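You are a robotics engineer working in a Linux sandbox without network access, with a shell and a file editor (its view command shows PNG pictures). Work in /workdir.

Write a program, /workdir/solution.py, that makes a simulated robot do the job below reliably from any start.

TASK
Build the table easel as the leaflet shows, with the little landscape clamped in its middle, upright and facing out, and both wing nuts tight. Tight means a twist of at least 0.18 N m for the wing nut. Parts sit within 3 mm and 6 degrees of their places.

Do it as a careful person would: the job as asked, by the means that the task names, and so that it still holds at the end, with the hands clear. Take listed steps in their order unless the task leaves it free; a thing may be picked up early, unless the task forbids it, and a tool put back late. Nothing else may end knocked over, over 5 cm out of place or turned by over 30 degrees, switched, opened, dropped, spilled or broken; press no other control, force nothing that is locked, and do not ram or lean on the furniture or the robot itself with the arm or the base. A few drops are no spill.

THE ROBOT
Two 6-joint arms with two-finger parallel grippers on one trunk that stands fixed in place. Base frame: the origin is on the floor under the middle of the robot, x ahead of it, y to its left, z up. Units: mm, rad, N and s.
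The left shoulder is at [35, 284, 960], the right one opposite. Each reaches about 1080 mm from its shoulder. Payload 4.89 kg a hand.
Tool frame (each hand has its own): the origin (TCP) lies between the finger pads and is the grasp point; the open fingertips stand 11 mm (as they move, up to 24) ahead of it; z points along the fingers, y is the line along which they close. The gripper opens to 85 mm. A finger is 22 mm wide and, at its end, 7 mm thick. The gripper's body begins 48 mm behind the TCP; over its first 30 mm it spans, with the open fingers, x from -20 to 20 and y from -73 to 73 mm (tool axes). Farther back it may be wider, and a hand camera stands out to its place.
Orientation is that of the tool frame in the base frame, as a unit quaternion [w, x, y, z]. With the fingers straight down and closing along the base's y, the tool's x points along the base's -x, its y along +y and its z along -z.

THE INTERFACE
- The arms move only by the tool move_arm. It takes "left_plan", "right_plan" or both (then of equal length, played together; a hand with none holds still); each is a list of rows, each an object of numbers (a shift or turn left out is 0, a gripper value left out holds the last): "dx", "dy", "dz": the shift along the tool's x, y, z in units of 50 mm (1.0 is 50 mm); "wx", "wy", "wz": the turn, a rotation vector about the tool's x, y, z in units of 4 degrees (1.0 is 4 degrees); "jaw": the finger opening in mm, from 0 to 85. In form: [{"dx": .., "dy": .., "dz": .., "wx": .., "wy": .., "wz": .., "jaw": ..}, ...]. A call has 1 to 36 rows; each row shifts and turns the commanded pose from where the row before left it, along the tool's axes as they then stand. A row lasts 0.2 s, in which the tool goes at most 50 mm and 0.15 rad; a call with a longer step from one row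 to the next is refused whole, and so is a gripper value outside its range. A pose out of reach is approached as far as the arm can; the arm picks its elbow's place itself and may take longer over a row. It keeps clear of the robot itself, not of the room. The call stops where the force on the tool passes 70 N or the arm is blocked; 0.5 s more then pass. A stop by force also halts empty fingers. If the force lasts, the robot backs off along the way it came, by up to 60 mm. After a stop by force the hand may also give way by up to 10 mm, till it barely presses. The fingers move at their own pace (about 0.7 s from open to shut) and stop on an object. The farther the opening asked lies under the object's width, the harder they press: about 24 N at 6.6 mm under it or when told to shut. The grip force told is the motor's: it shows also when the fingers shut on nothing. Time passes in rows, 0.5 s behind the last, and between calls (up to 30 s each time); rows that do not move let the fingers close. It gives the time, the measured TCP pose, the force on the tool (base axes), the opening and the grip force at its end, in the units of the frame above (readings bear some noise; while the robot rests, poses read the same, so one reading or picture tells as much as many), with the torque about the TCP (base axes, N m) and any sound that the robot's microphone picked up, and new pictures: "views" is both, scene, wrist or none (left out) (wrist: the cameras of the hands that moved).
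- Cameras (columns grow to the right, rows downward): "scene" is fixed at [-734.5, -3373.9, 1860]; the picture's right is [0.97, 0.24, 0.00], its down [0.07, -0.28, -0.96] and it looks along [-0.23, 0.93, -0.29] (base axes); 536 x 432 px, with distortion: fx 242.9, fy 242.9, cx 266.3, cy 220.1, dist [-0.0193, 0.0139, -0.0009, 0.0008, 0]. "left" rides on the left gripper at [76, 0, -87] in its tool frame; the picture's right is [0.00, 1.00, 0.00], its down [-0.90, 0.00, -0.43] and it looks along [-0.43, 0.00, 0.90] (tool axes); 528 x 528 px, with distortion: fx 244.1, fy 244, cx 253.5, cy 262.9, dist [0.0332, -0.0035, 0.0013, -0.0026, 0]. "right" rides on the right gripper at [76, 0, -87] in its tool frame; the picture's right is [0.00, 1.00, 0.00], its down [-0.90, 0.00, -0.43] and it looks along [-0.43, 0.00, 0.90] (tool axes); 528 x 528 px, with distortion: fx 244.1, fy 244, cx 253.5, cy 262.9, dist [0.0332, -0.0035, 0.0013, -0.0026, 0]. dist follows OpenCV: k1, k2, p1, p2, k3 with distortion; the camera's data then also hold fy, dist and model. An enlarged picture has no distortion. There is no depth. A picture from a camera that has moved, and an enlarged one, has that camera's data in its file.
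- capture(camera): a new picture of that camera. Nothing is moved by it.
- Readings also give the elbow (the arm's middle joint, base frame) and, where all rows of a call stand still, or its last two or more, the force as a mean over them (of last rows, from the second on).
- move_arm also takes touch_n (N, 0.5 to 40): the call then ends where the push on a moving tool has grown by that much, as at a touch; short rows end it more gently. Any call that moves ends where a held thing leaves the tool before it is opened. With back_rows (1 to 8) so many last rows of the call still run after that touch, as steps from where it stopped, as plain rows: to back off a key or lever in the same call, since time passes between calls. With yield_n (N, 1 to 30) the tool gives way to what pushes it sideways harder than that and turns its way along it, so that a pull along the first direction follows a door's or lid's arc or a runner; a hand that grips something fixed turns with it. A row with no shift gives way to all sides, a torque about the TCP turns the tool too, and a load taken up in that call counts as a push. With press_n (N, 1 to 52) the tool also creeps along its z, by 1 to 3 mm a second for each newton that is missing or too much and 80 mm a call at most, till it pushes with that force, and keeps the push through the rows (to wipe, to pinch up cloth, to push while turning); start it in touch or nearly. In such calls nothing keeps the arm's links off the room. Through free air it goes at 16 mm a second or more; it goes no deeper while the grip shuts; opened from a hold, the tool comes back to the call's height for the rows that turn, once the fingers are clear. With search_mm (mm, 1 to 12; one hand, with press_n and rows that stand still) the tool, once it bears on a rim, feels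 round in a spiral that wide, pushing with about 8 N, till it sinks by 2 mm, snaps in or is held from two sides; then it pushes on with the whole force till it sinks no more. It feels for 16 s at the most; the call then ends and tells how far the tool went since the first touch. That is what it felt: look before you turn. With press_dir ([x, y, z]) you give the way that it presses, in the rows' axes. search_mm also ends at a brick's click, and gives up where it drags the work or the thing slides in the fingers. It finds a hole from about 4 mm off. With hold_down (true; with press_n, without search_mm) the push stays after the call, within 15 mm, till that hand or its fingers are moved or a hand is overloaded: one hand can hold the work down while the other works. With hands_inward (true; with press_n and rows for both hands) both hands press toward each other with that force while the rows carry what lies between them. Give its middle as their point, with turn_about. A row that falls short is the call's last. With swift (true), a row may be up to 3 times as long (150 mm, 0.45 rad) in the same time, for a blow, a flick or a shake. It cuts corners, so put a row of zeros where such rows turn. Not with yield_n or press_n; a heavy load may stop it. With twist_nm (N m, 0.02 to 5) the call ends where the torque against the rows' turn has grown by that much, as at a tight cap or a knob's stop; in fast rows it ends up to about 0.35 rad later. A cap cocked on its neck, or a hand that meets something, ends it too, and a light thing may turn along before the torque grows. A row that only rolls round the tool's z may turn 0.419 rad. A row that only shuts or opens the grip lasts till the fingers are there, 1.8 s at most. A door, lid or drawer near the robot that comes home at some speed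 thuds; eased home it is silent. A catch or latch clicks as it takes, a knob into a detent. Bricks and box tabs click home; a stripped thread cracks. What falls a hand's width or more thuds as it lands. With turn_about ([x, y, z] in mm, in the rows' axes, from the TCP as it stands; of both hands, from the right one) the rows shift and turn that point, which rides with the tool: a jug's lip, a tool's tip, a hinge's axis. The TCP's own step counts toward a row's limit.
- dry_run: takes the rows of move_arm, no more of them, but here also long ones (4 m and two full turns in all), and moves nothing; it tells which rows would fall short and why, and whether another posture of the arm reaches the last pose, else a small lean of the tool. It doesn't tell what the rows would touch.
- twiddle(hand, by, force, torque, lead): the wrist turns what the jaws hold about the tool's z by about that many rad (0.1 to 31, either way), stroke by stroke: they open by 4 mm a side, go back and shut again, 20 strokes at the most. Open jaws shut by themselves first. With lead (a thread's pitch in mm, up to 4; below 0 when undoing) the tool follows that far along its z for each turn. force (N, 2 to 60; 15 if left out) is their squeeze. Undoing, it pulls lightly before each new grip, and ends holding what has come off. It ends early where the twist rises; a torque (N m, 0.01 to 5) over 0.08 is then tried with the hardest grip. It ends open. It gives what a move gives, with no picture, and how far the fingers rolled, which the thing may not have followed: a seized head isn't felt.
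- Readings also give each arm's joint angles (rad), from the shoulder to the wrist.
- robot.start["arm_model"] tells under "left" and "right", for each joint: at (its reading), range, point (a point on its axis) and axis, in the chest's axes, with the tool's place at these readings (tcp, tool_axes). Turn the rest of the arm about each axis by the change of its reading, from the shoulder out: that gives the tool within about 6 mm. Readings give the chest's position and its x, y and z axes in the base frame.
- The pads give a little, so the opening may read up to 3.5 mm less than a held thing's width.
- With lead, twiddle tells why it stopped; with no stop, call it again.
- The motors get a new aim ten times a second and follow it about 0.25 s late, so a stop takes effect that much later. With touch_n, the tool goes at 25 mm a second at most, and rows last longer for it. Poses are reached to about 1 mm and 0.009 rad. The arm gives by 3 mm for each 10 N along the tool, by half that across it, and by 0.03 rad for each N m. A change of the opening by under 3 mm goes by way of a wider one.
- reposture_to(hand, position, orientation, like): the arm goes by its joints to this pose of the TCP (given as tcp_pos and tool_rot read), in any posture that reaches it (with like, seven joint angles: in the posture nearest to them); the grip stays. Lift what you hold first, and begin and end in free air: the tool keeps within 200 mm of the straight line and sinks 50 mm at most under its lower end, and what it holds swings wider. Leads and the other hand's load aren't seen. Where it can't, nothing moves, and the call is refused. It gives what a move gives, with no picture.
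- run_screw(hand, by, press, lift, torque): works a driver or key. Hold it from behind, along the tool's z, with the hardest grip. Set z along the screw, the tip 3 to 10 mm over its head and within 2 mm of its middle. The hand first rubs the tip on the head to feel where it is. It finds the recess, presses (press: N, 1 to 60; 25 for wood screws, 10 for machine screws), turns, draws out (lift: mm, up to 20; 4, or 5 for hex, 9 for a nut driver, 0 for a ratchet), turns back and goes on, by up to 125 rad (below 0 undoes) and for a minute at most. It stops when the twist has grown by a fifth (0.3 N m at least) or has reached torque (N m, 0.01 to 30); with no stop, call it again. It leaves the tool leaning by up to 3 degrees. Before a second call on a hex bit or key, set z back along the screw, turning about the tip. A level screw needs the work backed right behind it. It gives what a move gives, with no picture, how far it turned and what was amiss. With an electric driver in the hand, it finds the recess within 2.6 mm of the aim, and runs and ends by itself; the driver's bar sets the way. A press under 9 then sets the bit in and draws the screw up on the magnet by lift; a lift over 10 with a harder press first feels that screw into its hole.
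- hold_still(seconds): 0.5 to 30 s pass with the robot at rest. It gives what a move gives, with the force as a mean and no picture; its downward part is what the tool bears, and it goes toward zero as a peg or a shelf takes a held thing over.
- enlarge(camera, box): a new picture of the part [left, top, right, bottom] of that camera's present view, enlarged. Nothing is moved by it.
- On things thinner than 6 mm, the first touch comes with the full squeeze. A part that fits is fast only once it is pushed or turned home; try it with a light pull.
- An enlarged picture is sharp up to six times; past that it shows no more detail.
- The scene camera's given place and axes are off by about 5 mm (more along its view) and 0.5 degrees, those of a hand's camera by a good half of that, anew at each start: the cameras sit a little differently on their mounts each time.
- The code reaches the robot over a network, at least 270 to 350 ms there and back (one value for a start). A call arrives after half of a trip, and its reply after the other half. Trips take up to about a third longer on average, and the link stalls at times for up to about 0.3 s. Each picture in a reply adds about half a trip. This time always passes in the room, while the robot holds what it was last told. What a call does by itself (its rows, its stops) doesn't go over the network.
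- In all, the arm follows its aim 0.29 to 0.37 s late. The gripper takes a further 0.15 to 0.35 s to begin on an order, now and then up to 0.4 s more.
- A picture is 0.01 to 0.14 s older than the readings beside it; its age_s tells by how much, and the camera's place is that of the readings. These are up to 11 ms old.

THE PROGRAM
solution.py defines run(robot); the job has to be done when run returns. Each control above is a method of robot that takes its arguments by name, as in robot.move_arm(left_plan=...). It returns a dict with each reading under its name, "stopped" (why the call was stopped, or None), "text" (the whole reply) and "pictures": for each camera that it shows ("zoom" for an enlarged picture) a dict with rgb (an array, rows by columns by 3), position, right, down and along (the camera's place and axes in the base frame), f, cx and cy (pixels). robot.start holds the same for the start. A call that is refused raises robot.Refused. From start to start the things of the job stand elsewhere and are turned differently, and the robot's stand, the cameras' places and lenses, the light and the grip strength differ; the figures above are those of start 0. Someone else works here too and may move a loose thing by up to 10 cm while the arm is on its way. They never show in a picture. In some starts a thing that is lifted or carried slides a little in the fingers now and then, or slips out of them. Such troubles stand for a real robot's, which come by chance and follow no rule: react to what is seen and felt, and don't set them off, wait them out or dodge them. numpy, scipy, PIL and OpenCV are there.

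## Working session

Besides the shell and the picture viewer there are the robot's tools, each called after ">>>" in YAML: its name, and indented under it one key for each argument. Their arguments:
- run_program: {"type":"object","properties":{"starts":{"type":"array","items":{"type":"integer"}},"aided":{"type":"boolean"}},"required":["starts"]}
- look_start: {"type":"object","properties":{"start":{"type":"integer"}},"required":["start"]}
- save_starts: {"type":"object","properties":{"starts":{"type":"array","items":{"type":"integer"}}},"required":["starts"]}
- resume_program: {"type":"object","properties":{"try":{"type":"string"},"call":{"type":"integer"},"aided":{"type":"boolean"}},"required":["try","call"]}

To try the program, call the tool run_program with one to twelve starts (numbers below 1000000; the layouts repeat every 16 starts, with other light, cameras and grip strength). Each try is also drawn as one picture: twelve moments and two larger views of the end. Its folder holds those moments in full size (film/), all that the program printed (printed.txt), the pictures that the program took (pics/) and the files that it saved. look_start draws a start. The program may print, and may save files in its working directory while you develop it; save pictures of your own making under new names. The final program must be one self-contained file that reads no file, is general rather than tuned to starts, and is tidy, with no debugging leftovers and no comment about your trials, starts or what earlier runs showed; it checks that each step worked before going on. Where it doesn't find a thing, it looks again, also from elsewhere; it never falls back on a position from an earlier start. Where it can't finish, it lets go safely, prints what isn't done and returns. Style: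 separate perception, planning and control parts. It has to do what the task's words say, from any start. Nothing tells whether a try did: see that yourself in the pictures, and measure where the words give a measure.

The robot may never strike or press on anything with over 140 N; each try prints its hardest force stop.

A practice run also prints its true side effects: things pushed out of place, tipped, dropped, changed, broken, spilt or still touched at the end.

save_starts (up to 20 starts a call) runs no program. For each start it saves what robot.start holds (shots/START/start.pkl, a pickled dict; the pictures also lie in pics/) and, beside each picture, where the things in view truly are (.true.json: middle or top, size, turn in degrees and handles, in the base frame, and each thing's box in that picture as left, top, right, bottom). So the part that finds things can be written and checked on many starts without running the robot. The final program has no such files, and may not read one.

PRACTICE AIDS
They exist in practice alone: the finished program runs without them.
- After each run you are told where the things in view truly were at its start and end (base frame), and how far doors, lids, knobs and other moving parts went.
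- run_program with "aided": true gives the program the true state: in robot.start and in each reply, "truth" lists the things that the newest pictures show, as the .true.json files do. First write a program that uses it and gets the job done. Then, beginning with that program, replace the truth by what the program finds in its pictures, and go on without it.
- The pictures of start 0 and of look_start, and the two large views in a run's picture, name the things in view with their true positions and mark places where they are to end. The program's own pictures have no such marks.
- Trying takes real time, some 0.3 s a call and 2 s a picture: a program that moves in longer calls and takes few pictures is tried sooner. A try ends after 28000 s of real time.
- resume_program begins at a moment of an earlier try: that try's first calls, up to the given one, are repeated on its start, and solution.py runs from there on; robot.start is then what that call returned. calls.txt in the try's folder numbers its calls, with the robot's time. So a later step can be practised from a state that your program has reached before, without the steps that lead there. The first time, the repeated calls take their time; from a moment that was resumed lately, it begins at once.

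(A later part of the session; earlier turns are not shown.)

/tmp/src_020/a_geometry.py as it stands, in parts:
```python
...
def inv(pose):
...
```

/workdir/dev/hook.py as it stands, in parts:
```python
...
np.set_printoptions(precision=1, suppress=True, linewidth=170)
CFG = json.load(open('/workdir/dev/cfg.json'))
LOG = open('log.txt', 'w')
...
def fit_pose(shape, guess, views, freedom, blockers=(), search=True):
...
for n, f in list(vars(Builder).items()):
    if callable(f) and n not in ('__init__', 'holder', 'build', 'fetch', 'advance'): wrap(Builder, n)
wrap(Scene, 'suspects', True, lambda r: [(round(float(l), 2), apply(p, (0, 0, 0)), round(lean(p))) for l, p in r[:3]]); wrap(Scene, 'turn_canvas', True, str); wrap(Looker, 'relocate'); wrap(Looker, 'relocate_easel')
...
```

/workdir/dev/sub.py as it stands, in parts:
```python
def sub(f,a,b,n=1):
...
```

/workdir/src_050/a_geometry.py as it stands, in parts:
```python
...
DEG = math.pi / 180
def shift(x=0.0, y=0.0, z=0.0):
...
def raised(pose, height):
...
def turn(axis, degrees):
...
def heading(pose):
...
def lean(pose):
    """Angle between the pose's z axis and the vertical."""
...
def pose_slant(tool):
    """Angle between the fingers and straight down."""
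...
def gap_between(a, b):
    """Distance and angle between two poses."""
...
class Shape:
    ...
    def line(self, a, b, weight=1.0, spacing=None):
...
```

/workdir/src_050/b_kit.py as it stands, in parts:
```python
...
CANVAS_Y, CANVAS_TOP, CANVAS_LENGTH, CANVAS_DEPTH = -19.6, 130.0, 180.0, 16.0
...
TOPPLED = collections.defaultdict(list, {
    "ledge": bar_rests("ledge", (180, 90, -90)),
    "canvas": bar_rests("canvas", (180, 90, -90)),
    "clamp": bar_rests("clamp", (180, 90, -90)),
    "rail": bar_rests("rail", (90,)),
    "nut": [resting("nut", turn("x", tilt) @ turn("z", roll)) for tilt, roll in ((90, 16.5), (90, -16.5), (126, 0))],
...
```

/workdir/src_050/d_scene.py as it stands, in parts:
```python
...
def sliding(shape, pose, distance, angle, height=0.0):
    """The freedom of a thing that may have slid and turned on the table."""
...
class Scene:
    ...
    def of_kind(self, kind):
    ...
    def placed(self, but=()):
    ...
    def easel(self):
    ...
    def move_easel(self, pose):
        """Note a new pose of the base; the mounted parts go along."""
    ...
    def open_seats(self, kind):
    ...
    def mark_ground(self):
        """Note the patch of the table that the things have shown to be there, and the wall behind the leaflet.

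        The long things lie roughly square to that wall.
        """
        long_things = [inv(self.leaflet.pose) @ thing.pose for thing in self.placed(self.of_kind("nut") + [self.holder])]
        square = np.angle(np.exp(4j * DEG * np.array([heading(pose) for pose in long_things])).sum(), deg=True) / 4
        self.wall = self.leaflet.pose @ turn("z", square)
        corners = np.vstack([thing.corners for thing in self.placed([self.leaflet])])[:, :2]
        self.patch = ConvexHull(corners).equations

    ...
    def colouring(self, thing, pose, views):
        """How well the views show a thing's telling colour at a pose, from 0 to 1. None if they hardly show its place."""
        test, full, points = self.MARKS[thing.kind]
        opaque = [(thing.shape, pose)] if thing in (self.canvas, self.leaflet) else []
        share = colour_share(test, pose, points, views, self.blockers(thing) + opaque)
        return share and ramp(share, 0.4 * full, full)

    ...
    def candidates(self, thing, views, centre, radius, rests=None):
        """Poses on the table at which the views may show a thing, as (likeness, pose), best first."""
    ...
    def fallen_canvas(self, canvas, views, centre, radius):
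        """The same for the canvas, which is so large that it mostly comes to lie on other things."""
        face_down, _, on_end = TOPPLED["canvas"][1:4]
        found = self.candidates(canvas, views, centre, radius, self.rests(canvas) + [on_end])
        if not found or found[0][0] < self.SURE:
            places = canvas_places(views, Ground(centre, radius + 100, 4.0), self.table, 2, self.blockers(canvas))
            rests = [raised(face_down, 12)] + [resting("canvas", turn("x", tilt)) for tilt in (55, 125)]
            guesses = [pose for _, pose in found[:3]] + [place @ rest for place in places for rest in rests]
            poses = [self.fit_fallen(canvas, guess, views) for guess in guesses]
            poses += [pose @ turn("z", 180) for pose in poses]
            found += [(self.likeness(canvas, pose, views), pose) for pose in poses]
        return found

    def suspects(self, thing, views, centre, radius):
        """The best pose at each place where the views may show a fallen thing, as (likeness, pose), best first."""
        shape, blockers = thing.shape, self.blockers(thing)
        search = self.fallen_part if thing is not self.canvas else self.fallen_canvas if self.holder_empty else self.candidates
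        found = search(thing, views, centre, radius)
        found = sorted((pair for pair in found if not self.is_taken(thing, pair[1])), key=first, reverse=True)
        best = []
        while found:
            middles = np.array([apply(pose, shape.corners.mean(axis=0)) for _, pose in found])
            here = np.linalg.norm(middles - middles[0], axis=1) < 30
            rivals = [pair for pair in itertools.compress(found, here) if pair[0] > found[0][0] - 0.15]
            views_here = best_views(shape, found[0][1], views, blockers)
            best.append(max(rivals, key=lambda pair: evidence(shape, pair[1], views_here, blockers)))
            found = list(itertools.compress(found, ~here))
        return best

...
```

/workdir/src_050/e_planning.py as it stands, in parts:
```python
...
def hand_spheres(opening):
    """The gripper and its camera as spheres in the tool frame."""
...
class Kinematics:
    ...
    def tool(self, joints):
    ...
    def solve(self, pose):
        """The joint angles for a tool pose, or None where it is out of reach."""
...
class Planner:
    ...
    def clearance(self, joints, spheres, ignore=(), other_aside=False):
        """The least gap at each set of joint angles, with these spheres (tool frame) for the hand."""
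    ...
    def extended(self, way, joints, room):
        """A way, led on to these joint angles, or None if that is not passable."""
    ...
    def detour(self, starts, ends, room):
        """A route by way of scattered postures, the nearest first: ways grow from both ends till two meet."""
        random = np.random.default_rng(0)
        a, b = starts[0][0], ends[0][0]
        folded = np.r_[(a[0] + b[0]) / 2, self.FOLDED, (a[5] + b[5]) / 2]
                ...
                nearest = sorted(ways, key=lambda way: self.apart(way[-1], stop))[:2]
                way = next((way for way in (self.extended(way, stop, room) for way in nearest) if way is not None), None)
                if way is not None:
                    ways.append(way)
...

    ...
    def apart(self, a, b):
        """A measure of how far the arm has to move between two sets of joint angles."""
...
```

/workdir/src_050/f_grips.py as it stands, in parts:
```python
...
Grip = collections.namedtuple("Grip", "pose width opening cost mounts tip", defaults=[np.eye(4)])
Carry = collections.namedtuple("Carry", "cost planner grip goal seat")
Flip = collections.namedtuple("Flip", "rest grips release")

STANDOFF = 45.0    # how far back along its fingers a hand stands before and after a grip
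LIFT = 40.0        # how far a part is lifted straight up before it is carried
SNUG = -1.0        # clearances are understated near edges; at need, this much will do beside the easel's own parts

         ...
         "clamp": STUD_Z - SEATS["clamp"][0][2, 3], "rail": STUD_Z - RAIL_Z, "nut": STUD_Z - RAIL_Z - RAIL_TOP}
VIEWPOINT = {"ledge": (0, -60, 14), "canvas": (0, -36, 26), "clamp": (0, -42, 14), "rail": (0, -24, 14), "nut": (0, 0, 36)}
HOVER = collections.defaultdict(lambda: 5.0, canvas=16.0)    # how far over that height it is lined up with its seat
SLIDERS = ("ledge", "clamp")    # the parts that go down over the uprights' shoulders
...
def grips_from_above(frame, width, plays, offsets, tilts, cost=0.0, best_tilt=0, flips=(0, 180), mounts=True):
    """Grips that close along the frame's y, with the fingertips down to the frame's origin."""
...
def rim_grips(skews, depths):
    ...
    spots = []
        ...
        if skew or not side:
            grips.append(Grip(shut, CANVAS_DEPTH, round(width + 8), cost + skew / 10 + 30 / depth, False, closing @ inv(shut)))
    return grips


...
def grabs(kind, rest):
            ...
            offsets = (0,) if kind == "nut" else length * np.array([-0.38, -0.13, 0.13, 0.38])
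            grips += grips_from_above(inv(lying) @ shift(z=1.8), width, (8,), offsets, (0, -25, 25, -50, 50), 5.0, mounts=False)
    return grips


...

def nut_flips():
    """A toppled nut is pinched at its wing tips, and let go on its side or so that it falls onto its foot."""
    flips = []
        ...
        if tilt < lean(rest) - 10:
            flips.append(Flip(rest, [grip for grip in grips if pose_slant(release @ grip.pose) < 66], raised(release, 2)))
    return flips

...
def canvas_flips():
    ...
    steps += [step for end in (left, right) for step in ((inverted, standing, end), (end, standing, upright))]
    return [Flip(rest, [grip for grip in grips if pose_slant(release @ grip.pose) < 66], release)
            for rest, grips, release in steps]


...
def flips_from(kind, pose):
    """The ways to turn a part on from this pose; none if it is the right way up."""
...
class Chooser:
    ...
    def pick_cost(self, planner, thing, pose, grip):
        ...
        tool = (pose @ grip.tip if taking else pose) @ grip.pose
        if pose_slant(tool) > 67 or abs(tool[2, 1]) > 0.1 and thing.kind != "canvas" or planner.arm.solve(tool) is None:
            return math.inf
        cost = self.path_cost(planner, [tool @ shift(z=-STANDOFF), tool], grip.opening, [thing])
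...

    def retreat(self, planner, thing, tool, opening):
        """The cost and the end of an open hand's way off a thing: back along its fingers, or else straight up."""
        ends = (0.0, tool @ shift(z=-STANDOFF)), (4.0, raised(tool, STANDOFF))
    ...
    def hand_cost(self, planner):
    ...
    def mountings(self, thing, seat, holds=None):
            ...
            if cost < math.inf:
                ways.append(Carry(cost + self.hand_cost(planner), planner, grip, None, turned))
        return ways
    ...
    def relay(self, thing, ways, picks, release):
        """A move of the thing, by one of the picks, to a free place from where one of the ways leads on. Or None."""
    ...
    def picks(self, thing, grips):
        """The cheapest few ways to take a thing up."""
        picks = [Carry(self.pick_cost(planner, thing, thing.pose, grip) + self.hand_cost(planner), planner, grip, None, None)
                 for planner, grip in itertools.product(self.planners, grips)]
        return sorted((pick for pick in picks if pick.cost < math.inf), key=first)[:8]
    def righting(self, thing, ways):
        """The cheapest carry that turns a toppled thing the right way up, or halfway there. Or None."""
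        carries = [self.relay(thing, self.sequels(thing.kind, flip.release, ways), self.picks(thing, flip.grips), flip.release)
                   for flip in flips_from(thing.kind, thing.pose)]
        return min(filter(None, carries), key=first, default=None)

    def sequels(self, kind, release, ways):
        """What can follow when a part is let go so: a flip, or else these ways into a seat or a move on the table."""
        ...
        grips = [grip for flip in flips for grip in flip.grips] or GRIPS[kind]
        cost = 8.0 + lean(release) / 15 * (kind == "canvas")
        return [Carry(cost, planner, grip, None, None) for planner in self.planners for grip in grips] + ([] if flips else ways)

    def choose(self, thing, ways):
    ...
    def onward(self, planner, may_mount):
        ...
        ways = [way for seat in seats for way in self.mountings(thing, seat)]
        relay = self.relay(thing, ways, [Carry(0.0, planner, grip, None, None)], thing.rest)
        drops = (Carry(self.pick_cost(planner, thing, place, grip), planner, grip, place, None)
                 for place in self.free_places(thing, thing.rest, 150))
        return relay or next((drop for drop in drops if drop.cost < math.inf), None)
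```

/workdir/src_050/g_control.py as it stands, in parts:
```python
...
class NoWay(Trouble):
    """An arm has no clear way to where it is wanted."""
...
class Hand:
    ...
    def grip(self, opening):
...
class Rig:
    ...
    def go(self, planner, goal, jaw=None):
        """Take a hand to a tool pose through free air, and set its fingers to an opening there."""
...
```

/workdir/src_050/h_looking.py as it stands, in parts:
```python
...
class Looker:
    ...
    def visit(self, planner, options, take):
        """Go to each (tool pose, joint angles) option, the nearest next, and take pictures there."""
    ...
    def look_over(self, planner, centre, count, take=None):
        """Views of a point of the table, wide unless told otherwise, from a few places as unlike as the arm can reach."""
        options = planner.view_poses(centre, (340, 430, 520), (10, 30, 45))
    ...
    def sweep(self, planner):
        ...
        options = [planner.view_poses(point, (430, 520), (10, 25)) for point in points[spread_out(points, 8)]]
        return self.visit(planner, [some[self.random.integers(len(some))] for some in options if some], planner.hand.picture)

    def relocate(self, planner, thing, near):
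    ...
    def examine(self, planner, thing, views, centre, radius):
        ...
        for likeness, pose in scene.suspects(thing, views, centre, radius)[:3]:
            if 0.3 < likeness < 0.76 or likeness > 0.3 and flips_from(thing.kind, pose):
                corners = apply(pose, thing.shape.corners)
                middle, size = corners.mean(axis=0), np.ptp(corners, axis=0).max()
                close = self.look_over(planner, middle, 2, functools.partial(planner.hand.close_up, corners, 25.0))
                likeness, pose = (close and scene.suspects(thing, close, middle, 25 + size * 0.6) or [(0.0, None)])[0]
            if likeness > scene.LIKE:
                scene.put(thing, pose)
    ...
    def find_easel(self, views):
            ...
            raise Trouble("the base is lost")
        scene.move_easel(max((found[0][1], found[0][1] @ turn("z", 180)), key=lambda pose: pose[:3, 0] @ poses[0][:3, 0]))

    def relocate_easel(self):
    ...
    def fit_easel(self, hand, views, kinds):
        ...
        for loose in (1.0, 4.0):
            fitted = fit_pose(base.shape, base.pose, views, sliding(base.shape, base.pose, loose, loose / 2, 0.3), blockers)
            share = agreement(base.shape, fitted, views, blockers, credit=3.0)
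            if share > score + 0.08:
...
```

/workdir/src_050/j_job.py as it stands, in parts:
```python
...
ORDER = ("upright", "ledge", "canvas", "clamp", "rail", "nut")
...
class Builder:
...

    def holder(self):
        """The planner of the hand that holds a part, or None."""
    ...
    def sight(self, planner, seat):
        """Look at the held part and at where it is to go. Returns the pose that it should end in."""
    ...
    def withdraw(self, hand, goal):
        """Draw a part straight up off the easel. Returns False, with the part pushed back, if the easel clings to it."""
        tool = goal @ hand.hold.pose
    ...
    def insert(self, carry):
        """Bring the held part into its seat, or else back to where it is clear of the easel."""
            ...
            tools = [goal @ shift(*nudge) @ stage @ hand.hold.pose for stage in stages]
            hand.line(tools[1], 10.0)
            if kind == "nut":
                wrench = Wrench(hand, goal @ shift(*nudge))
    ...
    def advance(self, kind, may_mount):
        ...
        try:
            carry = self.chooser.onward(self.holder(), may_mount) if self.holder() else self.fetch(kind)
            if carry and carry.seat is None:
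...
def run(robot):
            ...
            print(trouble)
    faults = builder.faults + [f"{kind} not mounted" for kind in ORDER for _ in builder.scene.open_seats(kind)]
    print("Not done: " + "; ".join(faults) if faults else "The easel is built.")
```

```bash
cd /workdir && cat src/c_vision.py src/d_detect.py
```

```text
# ======================================================================================
# Perception, part 1: pictures, and fitting a shape's edges to them.
# ======================================================================================

def fingertip_reach(opening):
    """How far the fingertips stand ahead of the TCP; they swing forward as they shut."""
    swing = math.asin(opening / 114.3 - 0.087)
    return 11.0 + 53.5 * (math.cos(swing) - math.cos(41 * DEG))


def gripper_shape(opening):
    """What of the gripper can come between its own camera and the work, in the tool frame."""
    shape = Shape()
    tip, pad = fingertip_reach(opening), opening / 2
    shape.solid(box_corners((-20, 20), (-36, 36), (-100, -54)))
    for side in (-1, 1):
        shape.solid(np.vstack([box_corners((-11, 11), (side * pad, side * (pad + 7)), (tip,)),
                               box_corners((-11, 11), (side * pad, side * (pad + 14)), (tip - 8, tip - 38))]))
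        shape.solid(np.vstack([box_corners((-19, 19), (side * pad, side * (pad + 30)), (tip - 36,)),
                               box_corners((-19, 19), (side * 6, side * 72), (-80,))]))
    return shape


class Mount:
    """Where a hand's camera sits: as the robot gives it, and the correction found for it."""

    def __init__(self, tool, picture):
        self.given = inv(tool) @ self.given_pose(picture)
        self.correction = np.eye(4)
        self.lens = picture
        self.table_colour = None

    @staticmethod
    def given_pose(picture):
        return pose_from_axes([picture["right"], picture["down"], picture["along"]], picture["position"])

    @property
    def camera(self):
        return self.given @ self.correction


def project(lens, local):
    """Pixels of points given in the camera's frame."""
    depth = np.maximum(local[..., 2], 1.0)
    x, y = local[..., 0] / depth, local[..., 1] / depth
    if "dist" in lens:
        k1, k2, p1, p2, k3 = lens["dist"]
        r2 = np.minimum(x * x + y * y, 4.0)
        gain = 1 + r2 * (k1 + r2 * (k2 + r2 * k3)) + 2 * p1 * np.clip(y, -2, 2) + 2 * p2 * np.clip(x, -2, 2)
        x, y = x * gain + p2 * r2, y * gain + p1 * r2
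    return np.stack([lens["f"] * x + lens["cx"], lens.get("fy", lens["f"]) * y + lens["cy"]], axis=-1)


def sample(image, pixels):
    pixels = pixels.astype(np.float32)
    return cv2.remap(image, pixels[..., 0], pixels[..., 1], cv2.INTER_LINEAR, borderMode=cv2.BORDER_REPLICATE)


class View:
    """A hand camera's picture, with its place and its colour gradients."""

    def __init__(self, picture, mount, opening):
        self.lens, self.mount = picture, mount
        self.tool = Mount.given_pose(picture) @ inv(mount.given)
        self.gripper = gripper_shape(opening)
        self.lab = cv2.cvtColor(np.asarray(picture["rgb"], np.float32) / 255, cv2.COLOR_RGB2LAB)
        smooth = cv2.GaussianBlur(self.lab, (0, 0), 0.8)
        self.gx = cv2.Sobel(smooth, cv2.CV_32F, 1, 0, scale=1 / 8)
        self.gy = cv2.Sobel(smooth, cv2.CV_32F, 0, 1, scale=1 / 8)

    @property
    def pose(self):
        return self.tool @ self.mount.camera

    @property
    def eye(self):
        return self.pose[:3, 3]

    def chroma(self):
        logs = np.log(cv2.GaussianBlur(np.float32(self.lens["rgb"]), (0, 0), 0.6) + 8)
        return logs[..., ::2] - logs[..., 1:2]

    def clear(self):
        """A mask of the pixels that the gripper leaves free."""
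        mask = np.pad(1 - self.covered([(self.gripper, self.tool)])[1:-1, 1:-1], 1)
        return cv2.erode(mask, np.ones((7, 7)))

    def covered(self, blockers):
        """A mask of the pixels that show these (shape, pose) pairs."""
        mask = np.zeros(self.lab.shape[:2], np.float32)
        for shape, pose in blockers:
            for solid in shape.solids:
                corners = np.clip(self.pixels(apply(pose, solid.corners)), -2e4, 2e4)
                cv2.fillConvexPoly(mask, cv2.convexHull(np.rint(corners).astype(np.int32)), 1)
        return mask

    def pixels(self, points):
        return project(self.lens, apply(inv(self.pose), points))

    def shows(self, points, blockers=()):
        """Which points lie in the picture, clear of the gripper and of the (shape, pose) blockers."""
        local = apply(inv(self.pose), points)
        pixels = project(self.lens, local)
        height, width = self.lab.shape[:2]
        seen = (local[:, 2] > 20) & (pixels > 4).all(axis=1) & (pixels < (width - 5, height - 5)).all(axis=1)
        for shape, pose, margin in [(self.gripper, self.tool, 1.0)] + [(s, p, -0.3) for s, p in blockers]:
            back = inv(pose)
            seen[seen] = ~shape.hides(apply(back, points[seen]), apply(back, self.eye), margin)
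        return seen


class Edges:
    """A shape's visible edge points in one view, and how edge-like the picture is across each."""

    CONTRAST = 1.5
    BEVEL = 0.3    # mm by which an edge may seem to lie off, however close the view

    def __init__(self, shape, pose, view, blockers=()):
        self.view = view
        points, tangents, weights = shape.outline(apply(inv(pose), view.eye))
        seen = view.shows(apply(pose, points), blockers)
        points, tangents, weights = points[seen], tangents[seen], weights[seen]
        pixels = view.pixels(apply(pose, points))
        along = view.pixels(apply(pose, points + 0.1 * tangents)) - pixels
        self.points, self.pixels = points, pixels
        self.normals = unit(along)[:, ::-1] * (1, -1)
        self.weights = weights * self.distinct(tangents)
        steps = [view.pixels(apply(pose, points + 0.1 * axis)) - pixels for axis in np.eye(3)]
        self.pull = np.stack([(step * self.normals).sum(axis=1) / 0.1 for step in steps], axis=1)
        self.slopes = np.c_[self.pull, np.cross(points, self.pull)]
        scale = np.median(np.linalg.norm(self.pull, axis=1)) if len(points) else 0.0
        self.slack = max(1.0, self.BEVEL * scale)
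        self.trust = 1 / (1 + 4 * (self.BEVEL * scale) ** 2)

    def distinct(self, tangents):
        """Less weight for edges that nearly fall together in the picture, as they blur each other."""
        weights = np.ones(len(self.points))
        if len(weights) > 1:
            a, b = cKDTree(self.pixels).query_pairs(9, output_type="ndarray").T
            across = np.abs(((self.pixels[a] - self.pixels[b]) * self.normals[a]).sum(axis=1))
            apart = np.linalg.norm(np.cross(self.points[a] - self.points[b], tangents[a]), axis=1)
            close = (np.abs((self.normals[a] * self.normals[b]).sum(axis=1)) > 0.95) & (across < 3) & (apart > 1.2)
            weights[a[close]] = weights[b[close]] = 0.3
        return weights

    def strength(self, reach):
        """Gradient across the edge, less that along it, from -reach to reach pixels off each point."""
        offsets = np.arange(-reach, reach + 1)
        spots = self.pixels[:, None] + offsets[:, None] * self.normals[:, None]
        tangent = (self.normals[:, ::-1] * (1, -1))[:, None]
        gx, gy = (sum(sample(g, spots + k * tangent) for k in (-1.5, 0, 1.5)) / 3
                  for g in (self.view.gx, self.view.gy))
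        nx, ny = self.normals[:, 0, None, None], self.normals[:, 1, None, None]
        across = np.linalg.norm(gx * nx + gy * ny, axis=2)
        return np.maximum(across - np.linalg.norm(gy * nx - gx * ny, axis=2), 0)

    def peaks(self, reach):
        """Offsets (pixels) and scores (0 to 1) of the sharp edges across each point."""
        strength = self.strength(reach + 3)
        far_before, before, middle, after, far_after = (
            strength[:, 3 + k:strength.shape[1] - 3 + k] for k in (-3, -1, 0, 1, 3))
        height = np.maximum(middle - 0.8 * np.minimum(far_before, far_after), 0)
        scores = np.where((middle >= before) & (middle > after), height / (height + self.CONTRAST), 0)
        fine = 0.5 * (before - after) / np.minimum(before + after - 2 * middle, -1e-6)
        return np.arange(-reach, reach + 1) + np.clip(fine, -0.5, 0.5), scores

    def match(self, spread):
        """For each point the offset of the likeliest edge within about the spread, and its score."""
        spread *= self.slack
        offsets, scores = self.peaks(math.ceil(2 * spread))
        best = (scores * np.exp(-0.5 * (offsets / spread) ** 2)).argmax(axis=1)
        rows = np.arange(len(best))
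        return offsets[rows, best], scores[rows, best]

    def hits(self):
        """For each point, from 0 to 1, how surely it lies on an edge."""
        offsets, scores = self.match(1.5)
        return np.clip(scores / 0.3, 0, 1) * (np.abs(offsets) < 1.8 * self.slack)


def visible_edges(shape, pose, views, blockers):
    edges = [Edges(shape, pose, view, blockers) for view in views]
    return [e for e in edges if len(e.points)]


def search_pose(shape, pose, views, freedom, blockers):
    """Coarse step: of many poses drawn from the freedom, the one with most edges under the outline."""
    random = np.random.default_rng(0)
    tables = []
    for edges in visible_edges(shape, pose, views, blockers):
        slopes = edges.slopes @ freedom
        spread = np.linalg.norm(slopes, axis=1)
        reach = int(np.clip(3 * np.percentile(spread, 80), 4, 120))
        tables.append((slopes, edges.peaks(reach)[1], edges.weights, reach, np.median(spread)))
    best = np.zeros((1, freedom.shape[1]))
    for scatter in (1.2, 0.4, 0.15):
        draws = np.repeat(best, 2400 // len(best), axis=0)
        draws = np.vstack([best, draws + scatter * random.normal(size=draws.shape)])
        total = np.zeros(len(draws))
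        for slopes, scores, weights, reach, spread in tables:
            width = max(1.0, 0.15 * scatter * spread)
            bump = -0.3 * (np.arange(-math.ceil(2 * width), math.ceil(2 * width) + 1) / width) ** 2
            wide = np.maximum(ndimage.grey_dilation(scores, structure=0.5 * bump[None]), 0)
            columns = np.clip(np.rint(draws @ slopes.T).astype(int) + reach, 0, 2 * reach)
            total += wide[np.arange(len(wide)), columns] @ weights
        total *= 1 - 0.006 * (draws ** 2).sum(axis=1)
        best = draws[np.argsort(-total)[:24]]
    return best[0]


def robust_weights(offsets, scores, edges, spread):
    return edges.trust * edges.weights * scores ** 2 / (1 + (2 * offsets / spread / edges.slack) ** 2) ** 2


def fit_pose(shape, guess, views, freedom, blockers=(), search=True):
    """The pose near the guess at which the shape's edges lie on those of the pictures.

    The columns of freedom are the twists (in the shape's frame) by which the guess may be off.
    """
    amount = search_pose(shape, guess, views, freedom, blockers) if search else np.zeros(freedom.shape[1])
    for spread in (4.0, 3.0, 2.0, 1.5, 1.2):
        matrix, vector = np.eye(len(amount)), -amount
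        for edges in visible_edges(shape, guess @ twist_pose(freedom @ amount), views, blockers):
            offsets, scores = edges.match(spread)
            slopes = edges.slopes @ freedom
            weighted = slopes.T * robust_weights(offsets, scores, edges, spread)
            matrix, vector = matrix + weighted @ slopes, vector + weighted @ offsets
        amount = amount + np.linalg.solve(matrix, vector)
    return guess @ twist_pose(freedom @ amount)


def share_found(outlines, credit=0.0):
    """The share of these Edges that lies on edges of the pictures, in the direction where it is least.

    Credit counts as so many points found, for a thing that is trusted to be there while it is hidden.
    """
    total, found = (2 + credit) * np.eye(2), credit * np.eye(2)
    for edges in outlines:
        total = total + (edges.normals.T * edges.weights) @ edges.normals
        found = found + (edges.normals.T * edges.weights * edges.hits()) @ edges.normals
    return np.linalg.eigvals(np.linalg.solve(total, found)).real.min()


def agreement(shape, pose, views, blockers=(), credit=0.0):
    return share_found(visible_edges(shape, pose, views, blockers), credit)


def evidence(shape, pose, views, blockers=()):
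    """The edge points that the views bear out, less those that they do not: this tells rival poses apart."""
    return sum(edges.weights @ (edges.hits() - 0.6) for edges in visible_edges(shape, pose, views, blockers))


def freedom_in(frame, shifts, turns):
    """Freedom for fit_pose: shifts (mm) and turns (degrees) along the axes of a frame on the shape."""
    axes, origin = frame[:3, :3].T, frame[:3, 3]
    columns = [np.r_[axis, 0, 0, 0] * size for axis, size in zip(axes, shifts) if size]
    columns += [np.r_[np.cross(origin, axis), axis] * size * DEG for axis, size in zip(axes, turns) if size]
    return np.array(columns).T


# ======================================================================================
# Perception, part 2: finding things on the table, and calibrating a camera on them.
# ======================================================================================

def ramp(value, low, high):
    return np.clip((value - low) / (high - low), 0, 1)


def hues(view):
    """How much redder and how much bluer than the table each pixel is, as logarithms."""
    return cv2.split(view.chroma - view.mount.table_colour)


def brassy(view):
    red, blue = hues(view)
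    return ramp(blue + 1.5 * np.maximum(red - 0.05, 0), -0.15, -0.5) * ramp(red, -0.3, -0.2)


def papery(view):
    red, blue = hues(view)
    return ramp(blue - red, 0.18, 0.32) * ramp(red, -0.45, -0.35) * ramp(view.lab[..., 0], 25, 40)


def painted(view):
    """The blues and greens of the landscape, which neither wood nor bare canvas has."""
    return ramp(hues(view)[0], -0.3, -0.42)


def bluish(view):
    return hues(view)[1]


def vivid(view):
    """Colours far from the line on which those of paper and of all woods lie."""
    red, blue = hues(view)
    along = np.clip(0.6 * red - 0.8 * blue, -0.35, 0.25)
    return ramp(np.hypot(red - 0.6 * along, blue + 0.8 * along), 0.15, 0.3)


class Ground:
    """A square grid over the table, onto which pictures are laid at a chosen height."""

    def __init__(self, centre, radius, cell=2.5):
        self.cell = cell
        steps = np.arange(-radius, radius, cell)
        self.xy = np.stack(np.meshgrid(steps, steps), axis=-1) + centre[:2]

    def level(self, z):
        return np.dstack([self.xy, np.full(self.xy.shape[:2], z)])

    def laid(self, view, z, image):
        """An image of the view as it falls on the level z, and how well each cell is seen."""
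        local = apply(inv(view.pose), self.level(z))
        pixels = project(view.lens, local)
        steepness = np.maximum(view.eye[2] - z, 0) / np.linalg.norm(local, axis=2)
        return sample(image, pixels), sample(view.clear, pixels) * (local[..., 2] > 20) * steepness ** 3

    def fused(self, views, z, images, blockers=()):
        """The mean of the views' images on a level, leaving out what the blockers hide."""
        total, weights = 0.0, 0.03
        for view, image in zip(views, images):
            values, weight = self.laid(view, z, image)
            weight = weight * (1 - self.laid(view, z, view.covered(blockers))[0])
            total, weights = total + weight * values, weights + weight
        return np.float32(total / weights)

    def edge_field(self, views, z):
        """How edge-like the views find each cell on a level: a complex number at twice the edge's angle."""
        total, weights = 0.0, 0.1
        for view in views:
            lab, weight = self.laid(view, z, view.lab)
            slope = cv2.Sobel(lab, cv2.CV_32F, 1, 0, scale=1 / 8) + 1j * cv2.Sobel(lab, cv2.CV_32F, 0, 1, scale=1 / 8)
            field = -(slope ** 2).sum(axis=2)
            total, weights = total + weight * field / (np.abs(field) + 9.0), weights + weight
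        return ndimage.gaussian_filter(np.complex64(total / weights), 0.6)

    def mean_under(self, image, offsets, yaw):
        """For each cell, the image's mean over these offsets (mm) from it, turned by the yaw."""
        cells = np.rint(apply(turn("z", yaw), offsets)[:, :2] / self.cell).astype(int)
        pad, size = np.abs(cells).max(), len(image)
        padded, total = np.pad(image, pad), np.zeros_like(image)
        for column, row in cells + pad:
            total += padded[row:row + size, column:column + size]
        return total / len(cells)

    def best_places(self, score_at, yaws, z, count):
        """The poses at the highest local maxima of a score over cells and yaws."""
        best, best_yaw = np.zeros(self.xy.shape[:2], np.float32), np.zeros(self.xy.shape[:2])
        for yaw in yaws:
            score = score_at(yaw)
            best_yaw[score > best] = yaw
            best = np.maximum(best, score)
        tops = np.argwhere((best >= ndimage.maximum_filter(best, round(60 / self.cell))) & (best > 0))
        tops = [tuple(top) for top in tops[np.argsort(-best[tuple(tops.T)])[:count]]]
        return [shift(*self.xy[top], z) @ turn("z", best_yaw[top]) for top in tops]


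def table_height(views, centre):
    """The level on which two views agree best."""
    ground = Ground(centre, 350, 3.0)
    levels = np.arange(450.0, min(view.eye[2] for view in views) - 200, 4.0)
    scores = []
    for z in levels:
        (a, seen_a), (b, seen_b) = (ground.laid(view, z, view.lab) for view in views)
        a, b = (np.tanh((lab - cv2.GaussianBlur(lab, (0, 0), 2.0)) / 1.5) for lab in (a, b))
        both = cv2.erode(np.float32(np.minimum(seen_a, seen_b) > 0.2), np.ones((9, 9)))[..., None]
        scores.append((a * b * both).sum() / math.sqrt((a * a * both).sum() * (b * b * both).sum() + 1e5))
    return levels[np.argmax(scores)]


def outline_places(shape, rest, yaws, views, ground, table, count):
    """Places on the table where the top edges of a shape, resting so, lie on edges of the views."""
    points, tangents = apply(rest, shape.points), shape.tangents @ rest[:3, :3].T
    top = points[:, 2].max()
    sides = []
    for axis in (0, 1):
        edge = points[(points[:, 2] > top - 3.0) & (np.abs(tangents[:, axis]) > 0.9)]
        edge = edge[np.unique(np.rint(edge[:, :2] / np.roll((7.0, 2.0), axis)), axis=0, return_index=True)[1]]
        sides += [(1 - 2 * axis, edge[side * edge[:, 1 - axis] > 0]) for side in (-1, 1)]
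    field = ground.edge_field(views, table + top)

    def score_at(yaw):
        along = np.float32((field * np.complex64(np.exp(-2j * yaw * DEG))).real)
        return math.prod(ground.mean_under(np.maximum(sign * along, 0), edge, yaw) + 0.02 for sign, edge in sides)

    return ground.best_places(score_at, yaws, table, count)


def patch_places(image, inside, outsides, yaws, ground, table, count):
    """Places on the table where an image is high on the inside points and low on each group outside."""
    def score_at(yaw):
        around = [ground.mean_under(image, points, yaw) for points in outsides]
        return ground.mean_under(image, inside, yaw) - np.max(around, axis=0) - 0.05

    return ground.best_places(score_at, yaws, table, count)


def nut_places(views, ground, table, count, blockers):
    image = ground.fused(views, table + 9, map(brassy, views), blockers)
    inside = np.vstack([circle((0, 0, 0), 5, 8), box_corners((-15, -12, -9, 9, 12, 15), (0,), (0,))])
    outsides = [box_corners((-4, 0, 4), (-10.5, 10.5), (0,)), circle((0, 0, 0), 28, 12)]
    return patch_places(image, inside, outsides, range(0, 180, 15), ground, table, count)


def canvas_places(views, ground, table, count, blockers):
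    """Places where the canvas may lie on its face or its back, on the table or on other things."""
    image = ground.fused(views, table + 28, [np.maximum(papery(view), painted(view)) for view in views], blockers)
    along, across = np.linspace(-80, 80, 9), np.linspace(-55, 55, 6)
    outside = np.vstack([box_corners((-100, 100), across, (0,)), box_corners(along, (-75, 75), (0,))])
    return patch_places(image, box_corners(along, across, (0,)), [outside], range(0, 180, 5), ground, table, count)


def leaflet_places(views, ground, table, count, blockers):
    """Places where paper begins along a line that has the robot before it."""
    image = ground.fused(views, table, map(papery, views), blockers)
    along = np.linspace(-200, 200, 21)
    front = box_corners(along, (-106,), (0,))
    outsides = [np.vstack([front[::2], box_corners((-240, -222, 222, 240), (-90, -80), (0,))]), front]
    inside = box_corners(along, (-88, -62), (0,))
    x, y = ground.xy.mean(axis=(0, 1))
    return patch_places(image, inside, outsides, math.atan2(y, x) / DEG + np.arange(-180, 0, 3), ground, table, count)


def table_colour(views, centre, table):
    """The commonest chroma on the table around a point."""
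    laid = [Ground(centre, 200, 5.0).laid(view, table, view.chroma) for view in views]
    return np.median(np.vstack([chroma[weight > 0.05] for chroma, weight in laid]), axis=0)


def vivid_patches(views, ground, table, blockers):
    """Points of the table that large things of vivid colours stand on or hide: other people's things."""
    coloured = np.uint8(ground.fused(views, table + 20, map(vivid, views), blockers) > 0.4)
    labels, count = ndimage.label(cv2.dilate(coloured, np.ones((round(28 / ground.cell),) * 2)))
    mask = np.zeros_like(coloured)
    for label in range(1, count + 1):
        cells = np.argwhere((labels == label) & (coloured > 0))[:, ::-1]
        if len(cells) * ground.cell ** 2 > 2500:
            cv2.fillConvexPoly(mask, cv2.convexHull(np.int32(cells)), 1)
    return ground.xy[mask > 0]


def colour_share(test, pose, points, views, blockers):
    """How much of a colour the views show at these points of a thing, or None if they hardly show them."""
    total = weights = 0.0
    for view in views:
        spots = apply(pose, points)
        pixels = view.pixels(spots[view.shows(spots, blockers)])
        if len(pixels) > 2:
            breadth = np.linalg.svd(pixels - pixels.mean(axis=0), compute_uv=False).min()
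            total, weights = total + breadth * sample(test(view), pixels[None]).mean(), weights + breadth
    return total / weights if weights > 0.02 * np.linalg.norm(np.ptp(points, axis=0)) else None


def calibrate(mount, shape, pose, views, freedom, blockers=()):
    """Correct a camera's mount so that all its views show the shape at one pose. Returns that pose."""
    spread = np.r_[np.full(3, 4.0), np.full(3, 0.3 * DEG)]
    loose = freedom_in(np.eye(4), (5, 5, 5), (0.4, 0.4, 0.8))
    seen_at = [fit_pose(shape, pose, [view], loose, blockers) for view in views]
    size = 6 + freedom.shape[1]
    for reach in (2.0, 3.0, 2.5, 2.0, 1.5):
        matrix, vector = np.eye(size), np.r_[-pose_twist(mount.correction) / spread, np.zeros(size - 6)]
        for view, own in zip(views, seen_at):
            for edges in visible_edges(shape, own, [view], blockers):
                offsets, scores = edges.match(reach)
                found = edges.pixels + offsets[:, None] * edges.normals
                misses = ((found - view.pixels(apply(pose, edges.points))) * edges.normals).sum(axis=1)
                local = inv(view.pose) @ pose
                pull = edges.pull @ local[:3, :3].T
                slopes = np.c_[-np.c_[pull, np.cross(apply(local, edges.points), pull)] * spread,
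                               edges.slopes @ freedom]
                weighted = slopes.T * robust_weights(offsets, scores, edges, reach) * 0.12
                matrix, vector = matrix + weighted @ slopes, vector + weighted @ misses
        step = np.linalg.solve(matrix, vector)
        mount.correction = mount.correction @ twist_pose(step[:6] * spread)
        pose = pose @ twist_pose(freedom @ step[6:])
        seen_at = [pose] * len(views)
    return pose
```

```bash
cd /workdir && awk 'length>120 {print FILENAME": "FNR": "length}' src/*.py
```

```text
src/d_scene.py: 148: 121
src/d_scene.py: 200: 122
src/d_scene.py: 287: 127
src/e_planning.py: 247: 121
src/f_grips.py: 19: 123
src/f_grips.py: 86: 127
src/f_grips.py: 103: 128
src/f_grips.py: 121: 122
src/f_grips.py: 294: 125
src/f_grips.py: 300: 127
src/f_grips.py: 309: 128
src/h_looking.py: 151: 122
src/h_looking.py: 168: 125
src/h_looking.py: 236: 122
src/h_looking.py: 269: 124
src/j_job.py: 146: 121
```

```bash
cd /workdir && cat > /tmp/ed.py <<'EOF'
import sys; sys.path.insert(0,'/workdir/dev')
from sub import sub
# --- scene
sub('src/d_scene.py','''        long_things = [inv(self.leaflet.pose) @ thing.pose for thing in self.placed(self.of_kind("nut") + [self.holder])]
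        square = np.angle(np.exp(4j * DEG * np.array([heading(pose) for pose in long_things])).sum(), deg=True) / 4
''','''        long_things = self.placed(self.of_kind("nut") + [self.holder])
        headings = np.array([heading(inv(self.leaflet.pose) @ thing.pose) for thing in long_things])
        square = np.angle(np.exp(4j * DEG * headings).sum(), deg=True) / 4
''')
sub('src/d_scene.py','''        """How well the views show a thing's telling colour at a pose, from 0 to 1. None if they hardly show its place."""''',
'''        """How well the views show a thing's telling colour at a pose, from 0 to 1. None if it is out of sight."""''')
sub('src/d_scene.py','''        search = self.fallen_part if thing is not self.canvas else self.fallen_canvas if self.holder_empty else self.candidates
''','''        search = self.fallen_canvas if thing is self.canvas else self.fallen_part
''')
sub('src/d_scene.py','''        face_down, _, on_end = TOPPLED["canvas"][1:4]
''','''        if not self.holder_empty:
            return self.candidates(canvas, views, centre, radius)
        face_down, _, on_end = TOPPLED["canvas"][1:4]
''')
# --- planning
sub('src/e_planning.py','''                way = next((way for way in (self.extended(way, stop, room) for way in nearest) if way is not None), None)
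''','''                longer = (self.extended(way, stop, room) for way in nearest)
                way = next((way for way in longer if way is not None), None)
''')
sub('src/f_grips.py','''VIEWPOINT = {"ledge": (0, -60, 14), "canvas": (0, -36, 26), "clamp": (0, -42, 14), "rail": (0, -24, 14), "nut": (0, 0, 36)}''',
'''VIEWPOINT = {"ledge": (0, -60, 14), "canvas": (0, -36, 26), "clamp": (0, -42, 14), "rail": (0, -24, 14),
             "nut": (0, 0, 36)}''')
sub('src/f_grips.py','''            grips.append(Grip(shut, CANVAS_DEPTH, round(width + 8), cost + skew / 10 + 30 / depth, False, closing @ inv(shut)))
''','''            price = cost + skew / 10 + 30 / depth
            grips.append(Grip(shut, CANVAS_DEPTH, round(width + 8), price, False, closing @ inv(shut)))
''')
sub('src/f_grips.py','''            grips += grips_from_above(inv(lying) @ shift(z=1.8), width, (8,), offsets, (0, -25, 25, -50, 50), 5.0, mounts=False)
''','''            grips += grips_from_above(inv(lying) @ shift(z=1.8), width, (8,), offsets, (0, -25, 25, -50, 50), 5.0,
                                      mounts=False)
''')
sub('src/f_grips.py','''def nut_flips():
''','''def flip_by(rest, grips, release):
    """A flip by those of the grips that leave the hand over the table when it lets go."""
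    return Flip(rest, [grip for grip in grips if pose_slant(release @ grip.pose) < MOST_SLANT - 1], release)


def nut_flips():
''')
sub('src/f_grips.py','''            flips.append(Flip(rest, [grip for grip in grips if pose_slant(release @ grip.pose) < 66], raised(release, 2)))
''','''            flips.append(flip_by(rest, grips, raised(release, 2)))
''')
sub('src/f_grips.py','''    return [Flip(rest, [grip for grip in grips if pose_slant(release @ grip.pose) < 66], release)
            for rest, grips, release in steps]
''','''    return [flip_by(*step) for step in steps]
''')
sub('src/f_grips.py','''SNUG = -1.0 ''','''MOST_SLANT = 67.0  # degrees by which a hand may lean when it is close to the table
SNUG = -1.0 ''')
sub('src/f_grips.py','''        if pose_slant(tool) > 67 or abs(tool[2, 1]) > 0.1 and thing.kind != "canvas" or planner.arm.solve(tool) is None:
''','''        lopsided = abs(tool[2, 1]) > 0.1 and thing.kind != "canvas"
        if pose_slant(tool) > MOST_SLANT or lopsided or planner.arm.solve(tool) is None:
''')
sub('src/f_grips.py','''Carry = collections.namedtuple("Carry", "cost planner grip goal seat")
Flip = collections.namedtuple("Flip", "rest grips release")
''','''# A carry takes a part to a goal on the table, or into a seat.
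Carry = collections.namedtuple("Carry", "cost planner grip goal seat", defaults=[None, None])
# A flip takes a part that rests one way by one of its grips, and releases it turned another way.
Flip = collections.namedtuple("Flip", "rest grips release")
''')
sub('src/f_grips.py','''ways.append(Carry(cost + self.hand_cost(planner), planner, grip, None, turned))''','''ways.append(Carry(cost + self.hand_cost(planner), planner, grip, seat=turned))''')
sub('src/f_grips.py','''+ self.hand_cost(planner), planner, grip, None, None)
''','''+ self.hand_cost(planner), planner, grip)
''')
sub('src/f_grips.py','''        carries = [self.relay(thing, self.sequels(thing.kind, flip.release, ways), self.picks(thing, flip.grips), flip.release)
                   for flip in flips_from(thing.kind, thing.pose)]
''','''        carries = [self.relay(thing, self.sequels(thing.kind, release, ways), self.picks(thing, grips), release)
                   for _, grips, release in flips_from(thing.kind, thing.pose)]
''')
sub('src/f_grips.py','''        cost = 8.0 + lean(release) / 15 * (kind == "canvas")
        return [Carry(cost, planner, grip, None, None) for planner in self.planners for grip in grips] + ([] if flips else ways)
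''','''        cost = 8.0 + (lean(release) / 15 if kind == "canvas" else 0.0)
        moves = [Carry(cost, planner, grip) for planner in self.planners for grip in grips]
        return moves if flips else moves + ways
''')
sub('src/f_grips.py','''[Carry(0.0, planner, grip, None, None)]''','''[Carry(0.0, planner, grip)]''')
sub('src/f_grips.py','''planner, grip, place, None)
''','''planner, grip, place)
''')
sub('src/f_grips.py','''    def retreat(self, planner, thing, tool, opening):
''','''    def has_room(self, planner, tools):
        """Whether an arm keeps off the things around the easel at these tool poses."""
        joints = [solved for solved in map(planner.arm.solve, tools) if solved is not None]
        spheres, ignore = hand_spheres(round(planner.hand.opening)), self.scene.easel() + ["table"]
        return not joints or planner.clearance(joints, spheres, ignore).min() > SNUG - 4.0

    def retreat(self, planner, thing, tool, opening):
''')
# --- looking
sub('src/h_looking.py','''        """Views of a point of the table, wide unless told otherwise, from a few places as unlike as the arm can reach."""''',
'''        """Views of a point of the table, wide unless told otherwise, from a few places that lie apart."""''')
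sub('src/h_looking.py','''        return self.visit(planner, [some[self.random.integers(len(some))] for some in options if some], planner.hand.picture)
''','''        chosen = [some[self.random.integers(len(some))] for some in options if some]
        return self.visit(planner, chosen, planner.hand.picture)
''')
sub('src/h_looking.py','''        scene.move_easel(max((found[0][1], found[0][1] @ turn("z", 180)), key=lambda pose: pose[:3, 0] @ poses[0][:3, 0]))
''','''        both_ways = [found[0][1] @ turn("z", yaw) for yaw in (0, 180)]
        scene.move_easel(max(both_ways, key=lambda pose: pose[:3, 0] @ poses[0][:3, 0]))
''')
sub('src/h_looking.py','''            fitted = fit_pose(base.shape, base.pose, views, sliding(base.shape, base.pose, loose, loose / 2, 0.3), blockers)
''','''            freedom = sliding(base.shape, base.pose, loose, loose / 2, 0.3)
            fitted = fit_pose(base.shape, base.pose, views, freedom, blockers)
''')
sub('src/h_looking.py','''            return min(gap_between(pose, other)[1] + 1.5 * lean(inv(pose) @ other) for other, _ in chosen) \\
                - 0.05 * np.linalg.norm(pose[:3, 3] - base.middle)
''','''            unlike = min(gap_between(pose, other)[1] + 1.5 * lean(inv(pose) @ other) for other, _ in chosen)
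            return unlike - 0.05 * np.linalg.norm(pose[:3, 3] - base.middle)
''')
sub('src/h_looking.py','''            if 0.3 < likeness < 0.76 or likeness > 0.3 and flips_from(thing.kind, pose):
''','''            if likeness > 0.3 and (likeness < 0.76 or flips_from(thing.kind, pose)):
''')
sub('src/h_looking.py','''                likeness, pose = (close and scene.suspects(thing, close, middle, 25 + size * 0.6) or [(0.0, None)])[0]
''','''                found = scene.suspects(thing, close, middle, 25 + size * 0.6) if close else []
                likeness, pose = found[0] if found else (0.0, None)
''')
# --- job
sub('src/j_job.py','''        """Draw a part straight up off the easel. Returns False, with the part pushed back, if the easel clings to it."""''',
'''        """Draw a part up off the easel. Returns False, with the part pushed back, if the easel clings to it."""''')
sub('src/j_job.py','''            hand.line(tools[1], 10.0)
''','''            if not self.chooser.has_room(planner, tools + [goal @ hand.hold.pose]):
                raise NoWay(f"the arm has no room to mount the {kind} as it is held")
            hand.line(tools[1], 10.0)
''')
EOF
python3 /tmp/ed.py; sed -i 's/def holder(self):/def carrier(self):/; s/self\.holder()/self.carrier()/g' src/j_job.py; sed -i "s/'__init__', 'holder', 'build'/'__init__', 'carrier', 'build'/" dev/hook.py; grep -n "holder()" dev/*.py src/*.py; awk 'length>120 {print FILENAME": "FNR": "length}' src/*.py; ./mk.sh '{}' && cat dev/smoke.py && OMP_NUM_THREADS=1 python3 dev/smoke.py
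```

```text
dev/e8.py:47:            if b.holder(): b.advance(th.kind, False)
dev/e9.py:51:            if b.holder(): b.advance(th.kind, False)
dev/e9.py:60:    if k > 1 or b.holder(): break
# kinematic stub: catches plain errors in the first calls
import pickle, runpy, os, numpy as np
from scipy.spatial.transform import Rotation as R
os.makedirs('/tmp/smoke', exist_ok=True); os.chdir('/tmp/smoke')
class Robot:
    class Refused(Exception): pass
    def __init__(s): s.start = pickle.load(open('/workdir/shots/0/start.pkl', 'rb')); s.n = 0
    def __getattr__(s, name):
        def f(**k):
            s.n += 1
            if s.n > 3: raise s.Refused('stub')
            return dict(s.start, stopped=None, text='')
        return f
runpy.run_path('/workdir/solution.py')['run'](Robot())
the left arm was short of its aim
stub
Not done: upright not mounted; upright not mounted; ledge not mounted; canvas not mounted; clamp not mounted; rail not mounted; nut not mounted; nut not mounted
calls 3 cpu 1 real 0
```

```bash
cd /workdir && sed -i 's/b\.holder()/b.carrier()/' dev/e8.py dev/e9.py && cat > /tmp/ed.py <<'EOF'
import sys; sys.path.insert(0,'/workdir/dev')
from sub import sub
sub('src/j_job.py','has_room(planner, tools + [goal @ hand.hold.pose])','has_room(planner, [tools[1], goal @ hand.hold.pose])')
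sub('src/f_grips.py','SNUG - 4.0','SNUG - 5.0')
sub('src/j_job.py','''    faults = builder.faults + [f"{kind} not mounted" for kind in ORDER for _ in builder.scene.open_seats(kind)]
''','''    missing = collections.Counter(kind for kind in ORDER for _ in builder.scene.open_seats(kind))
    faults = builder.faults + [f"{count} x {kind} not mounted" for kind, count in missing.items()]
''')
EOF
python3 /tmp/ed.py; ./mk.sh '{}' && OMP_NUM_THREADS=1 python3 dev/smoke.py
```

```text
the left arm was short of its aim
stub
Not done: 2 x upright not mounted; 1 x ledge not mounted; 1 x canvas not mounted; 1 x clamp not mounted; 1 x rail not mounted; 2 x nut not mounted
calls 3 cpu 1 real 0
```

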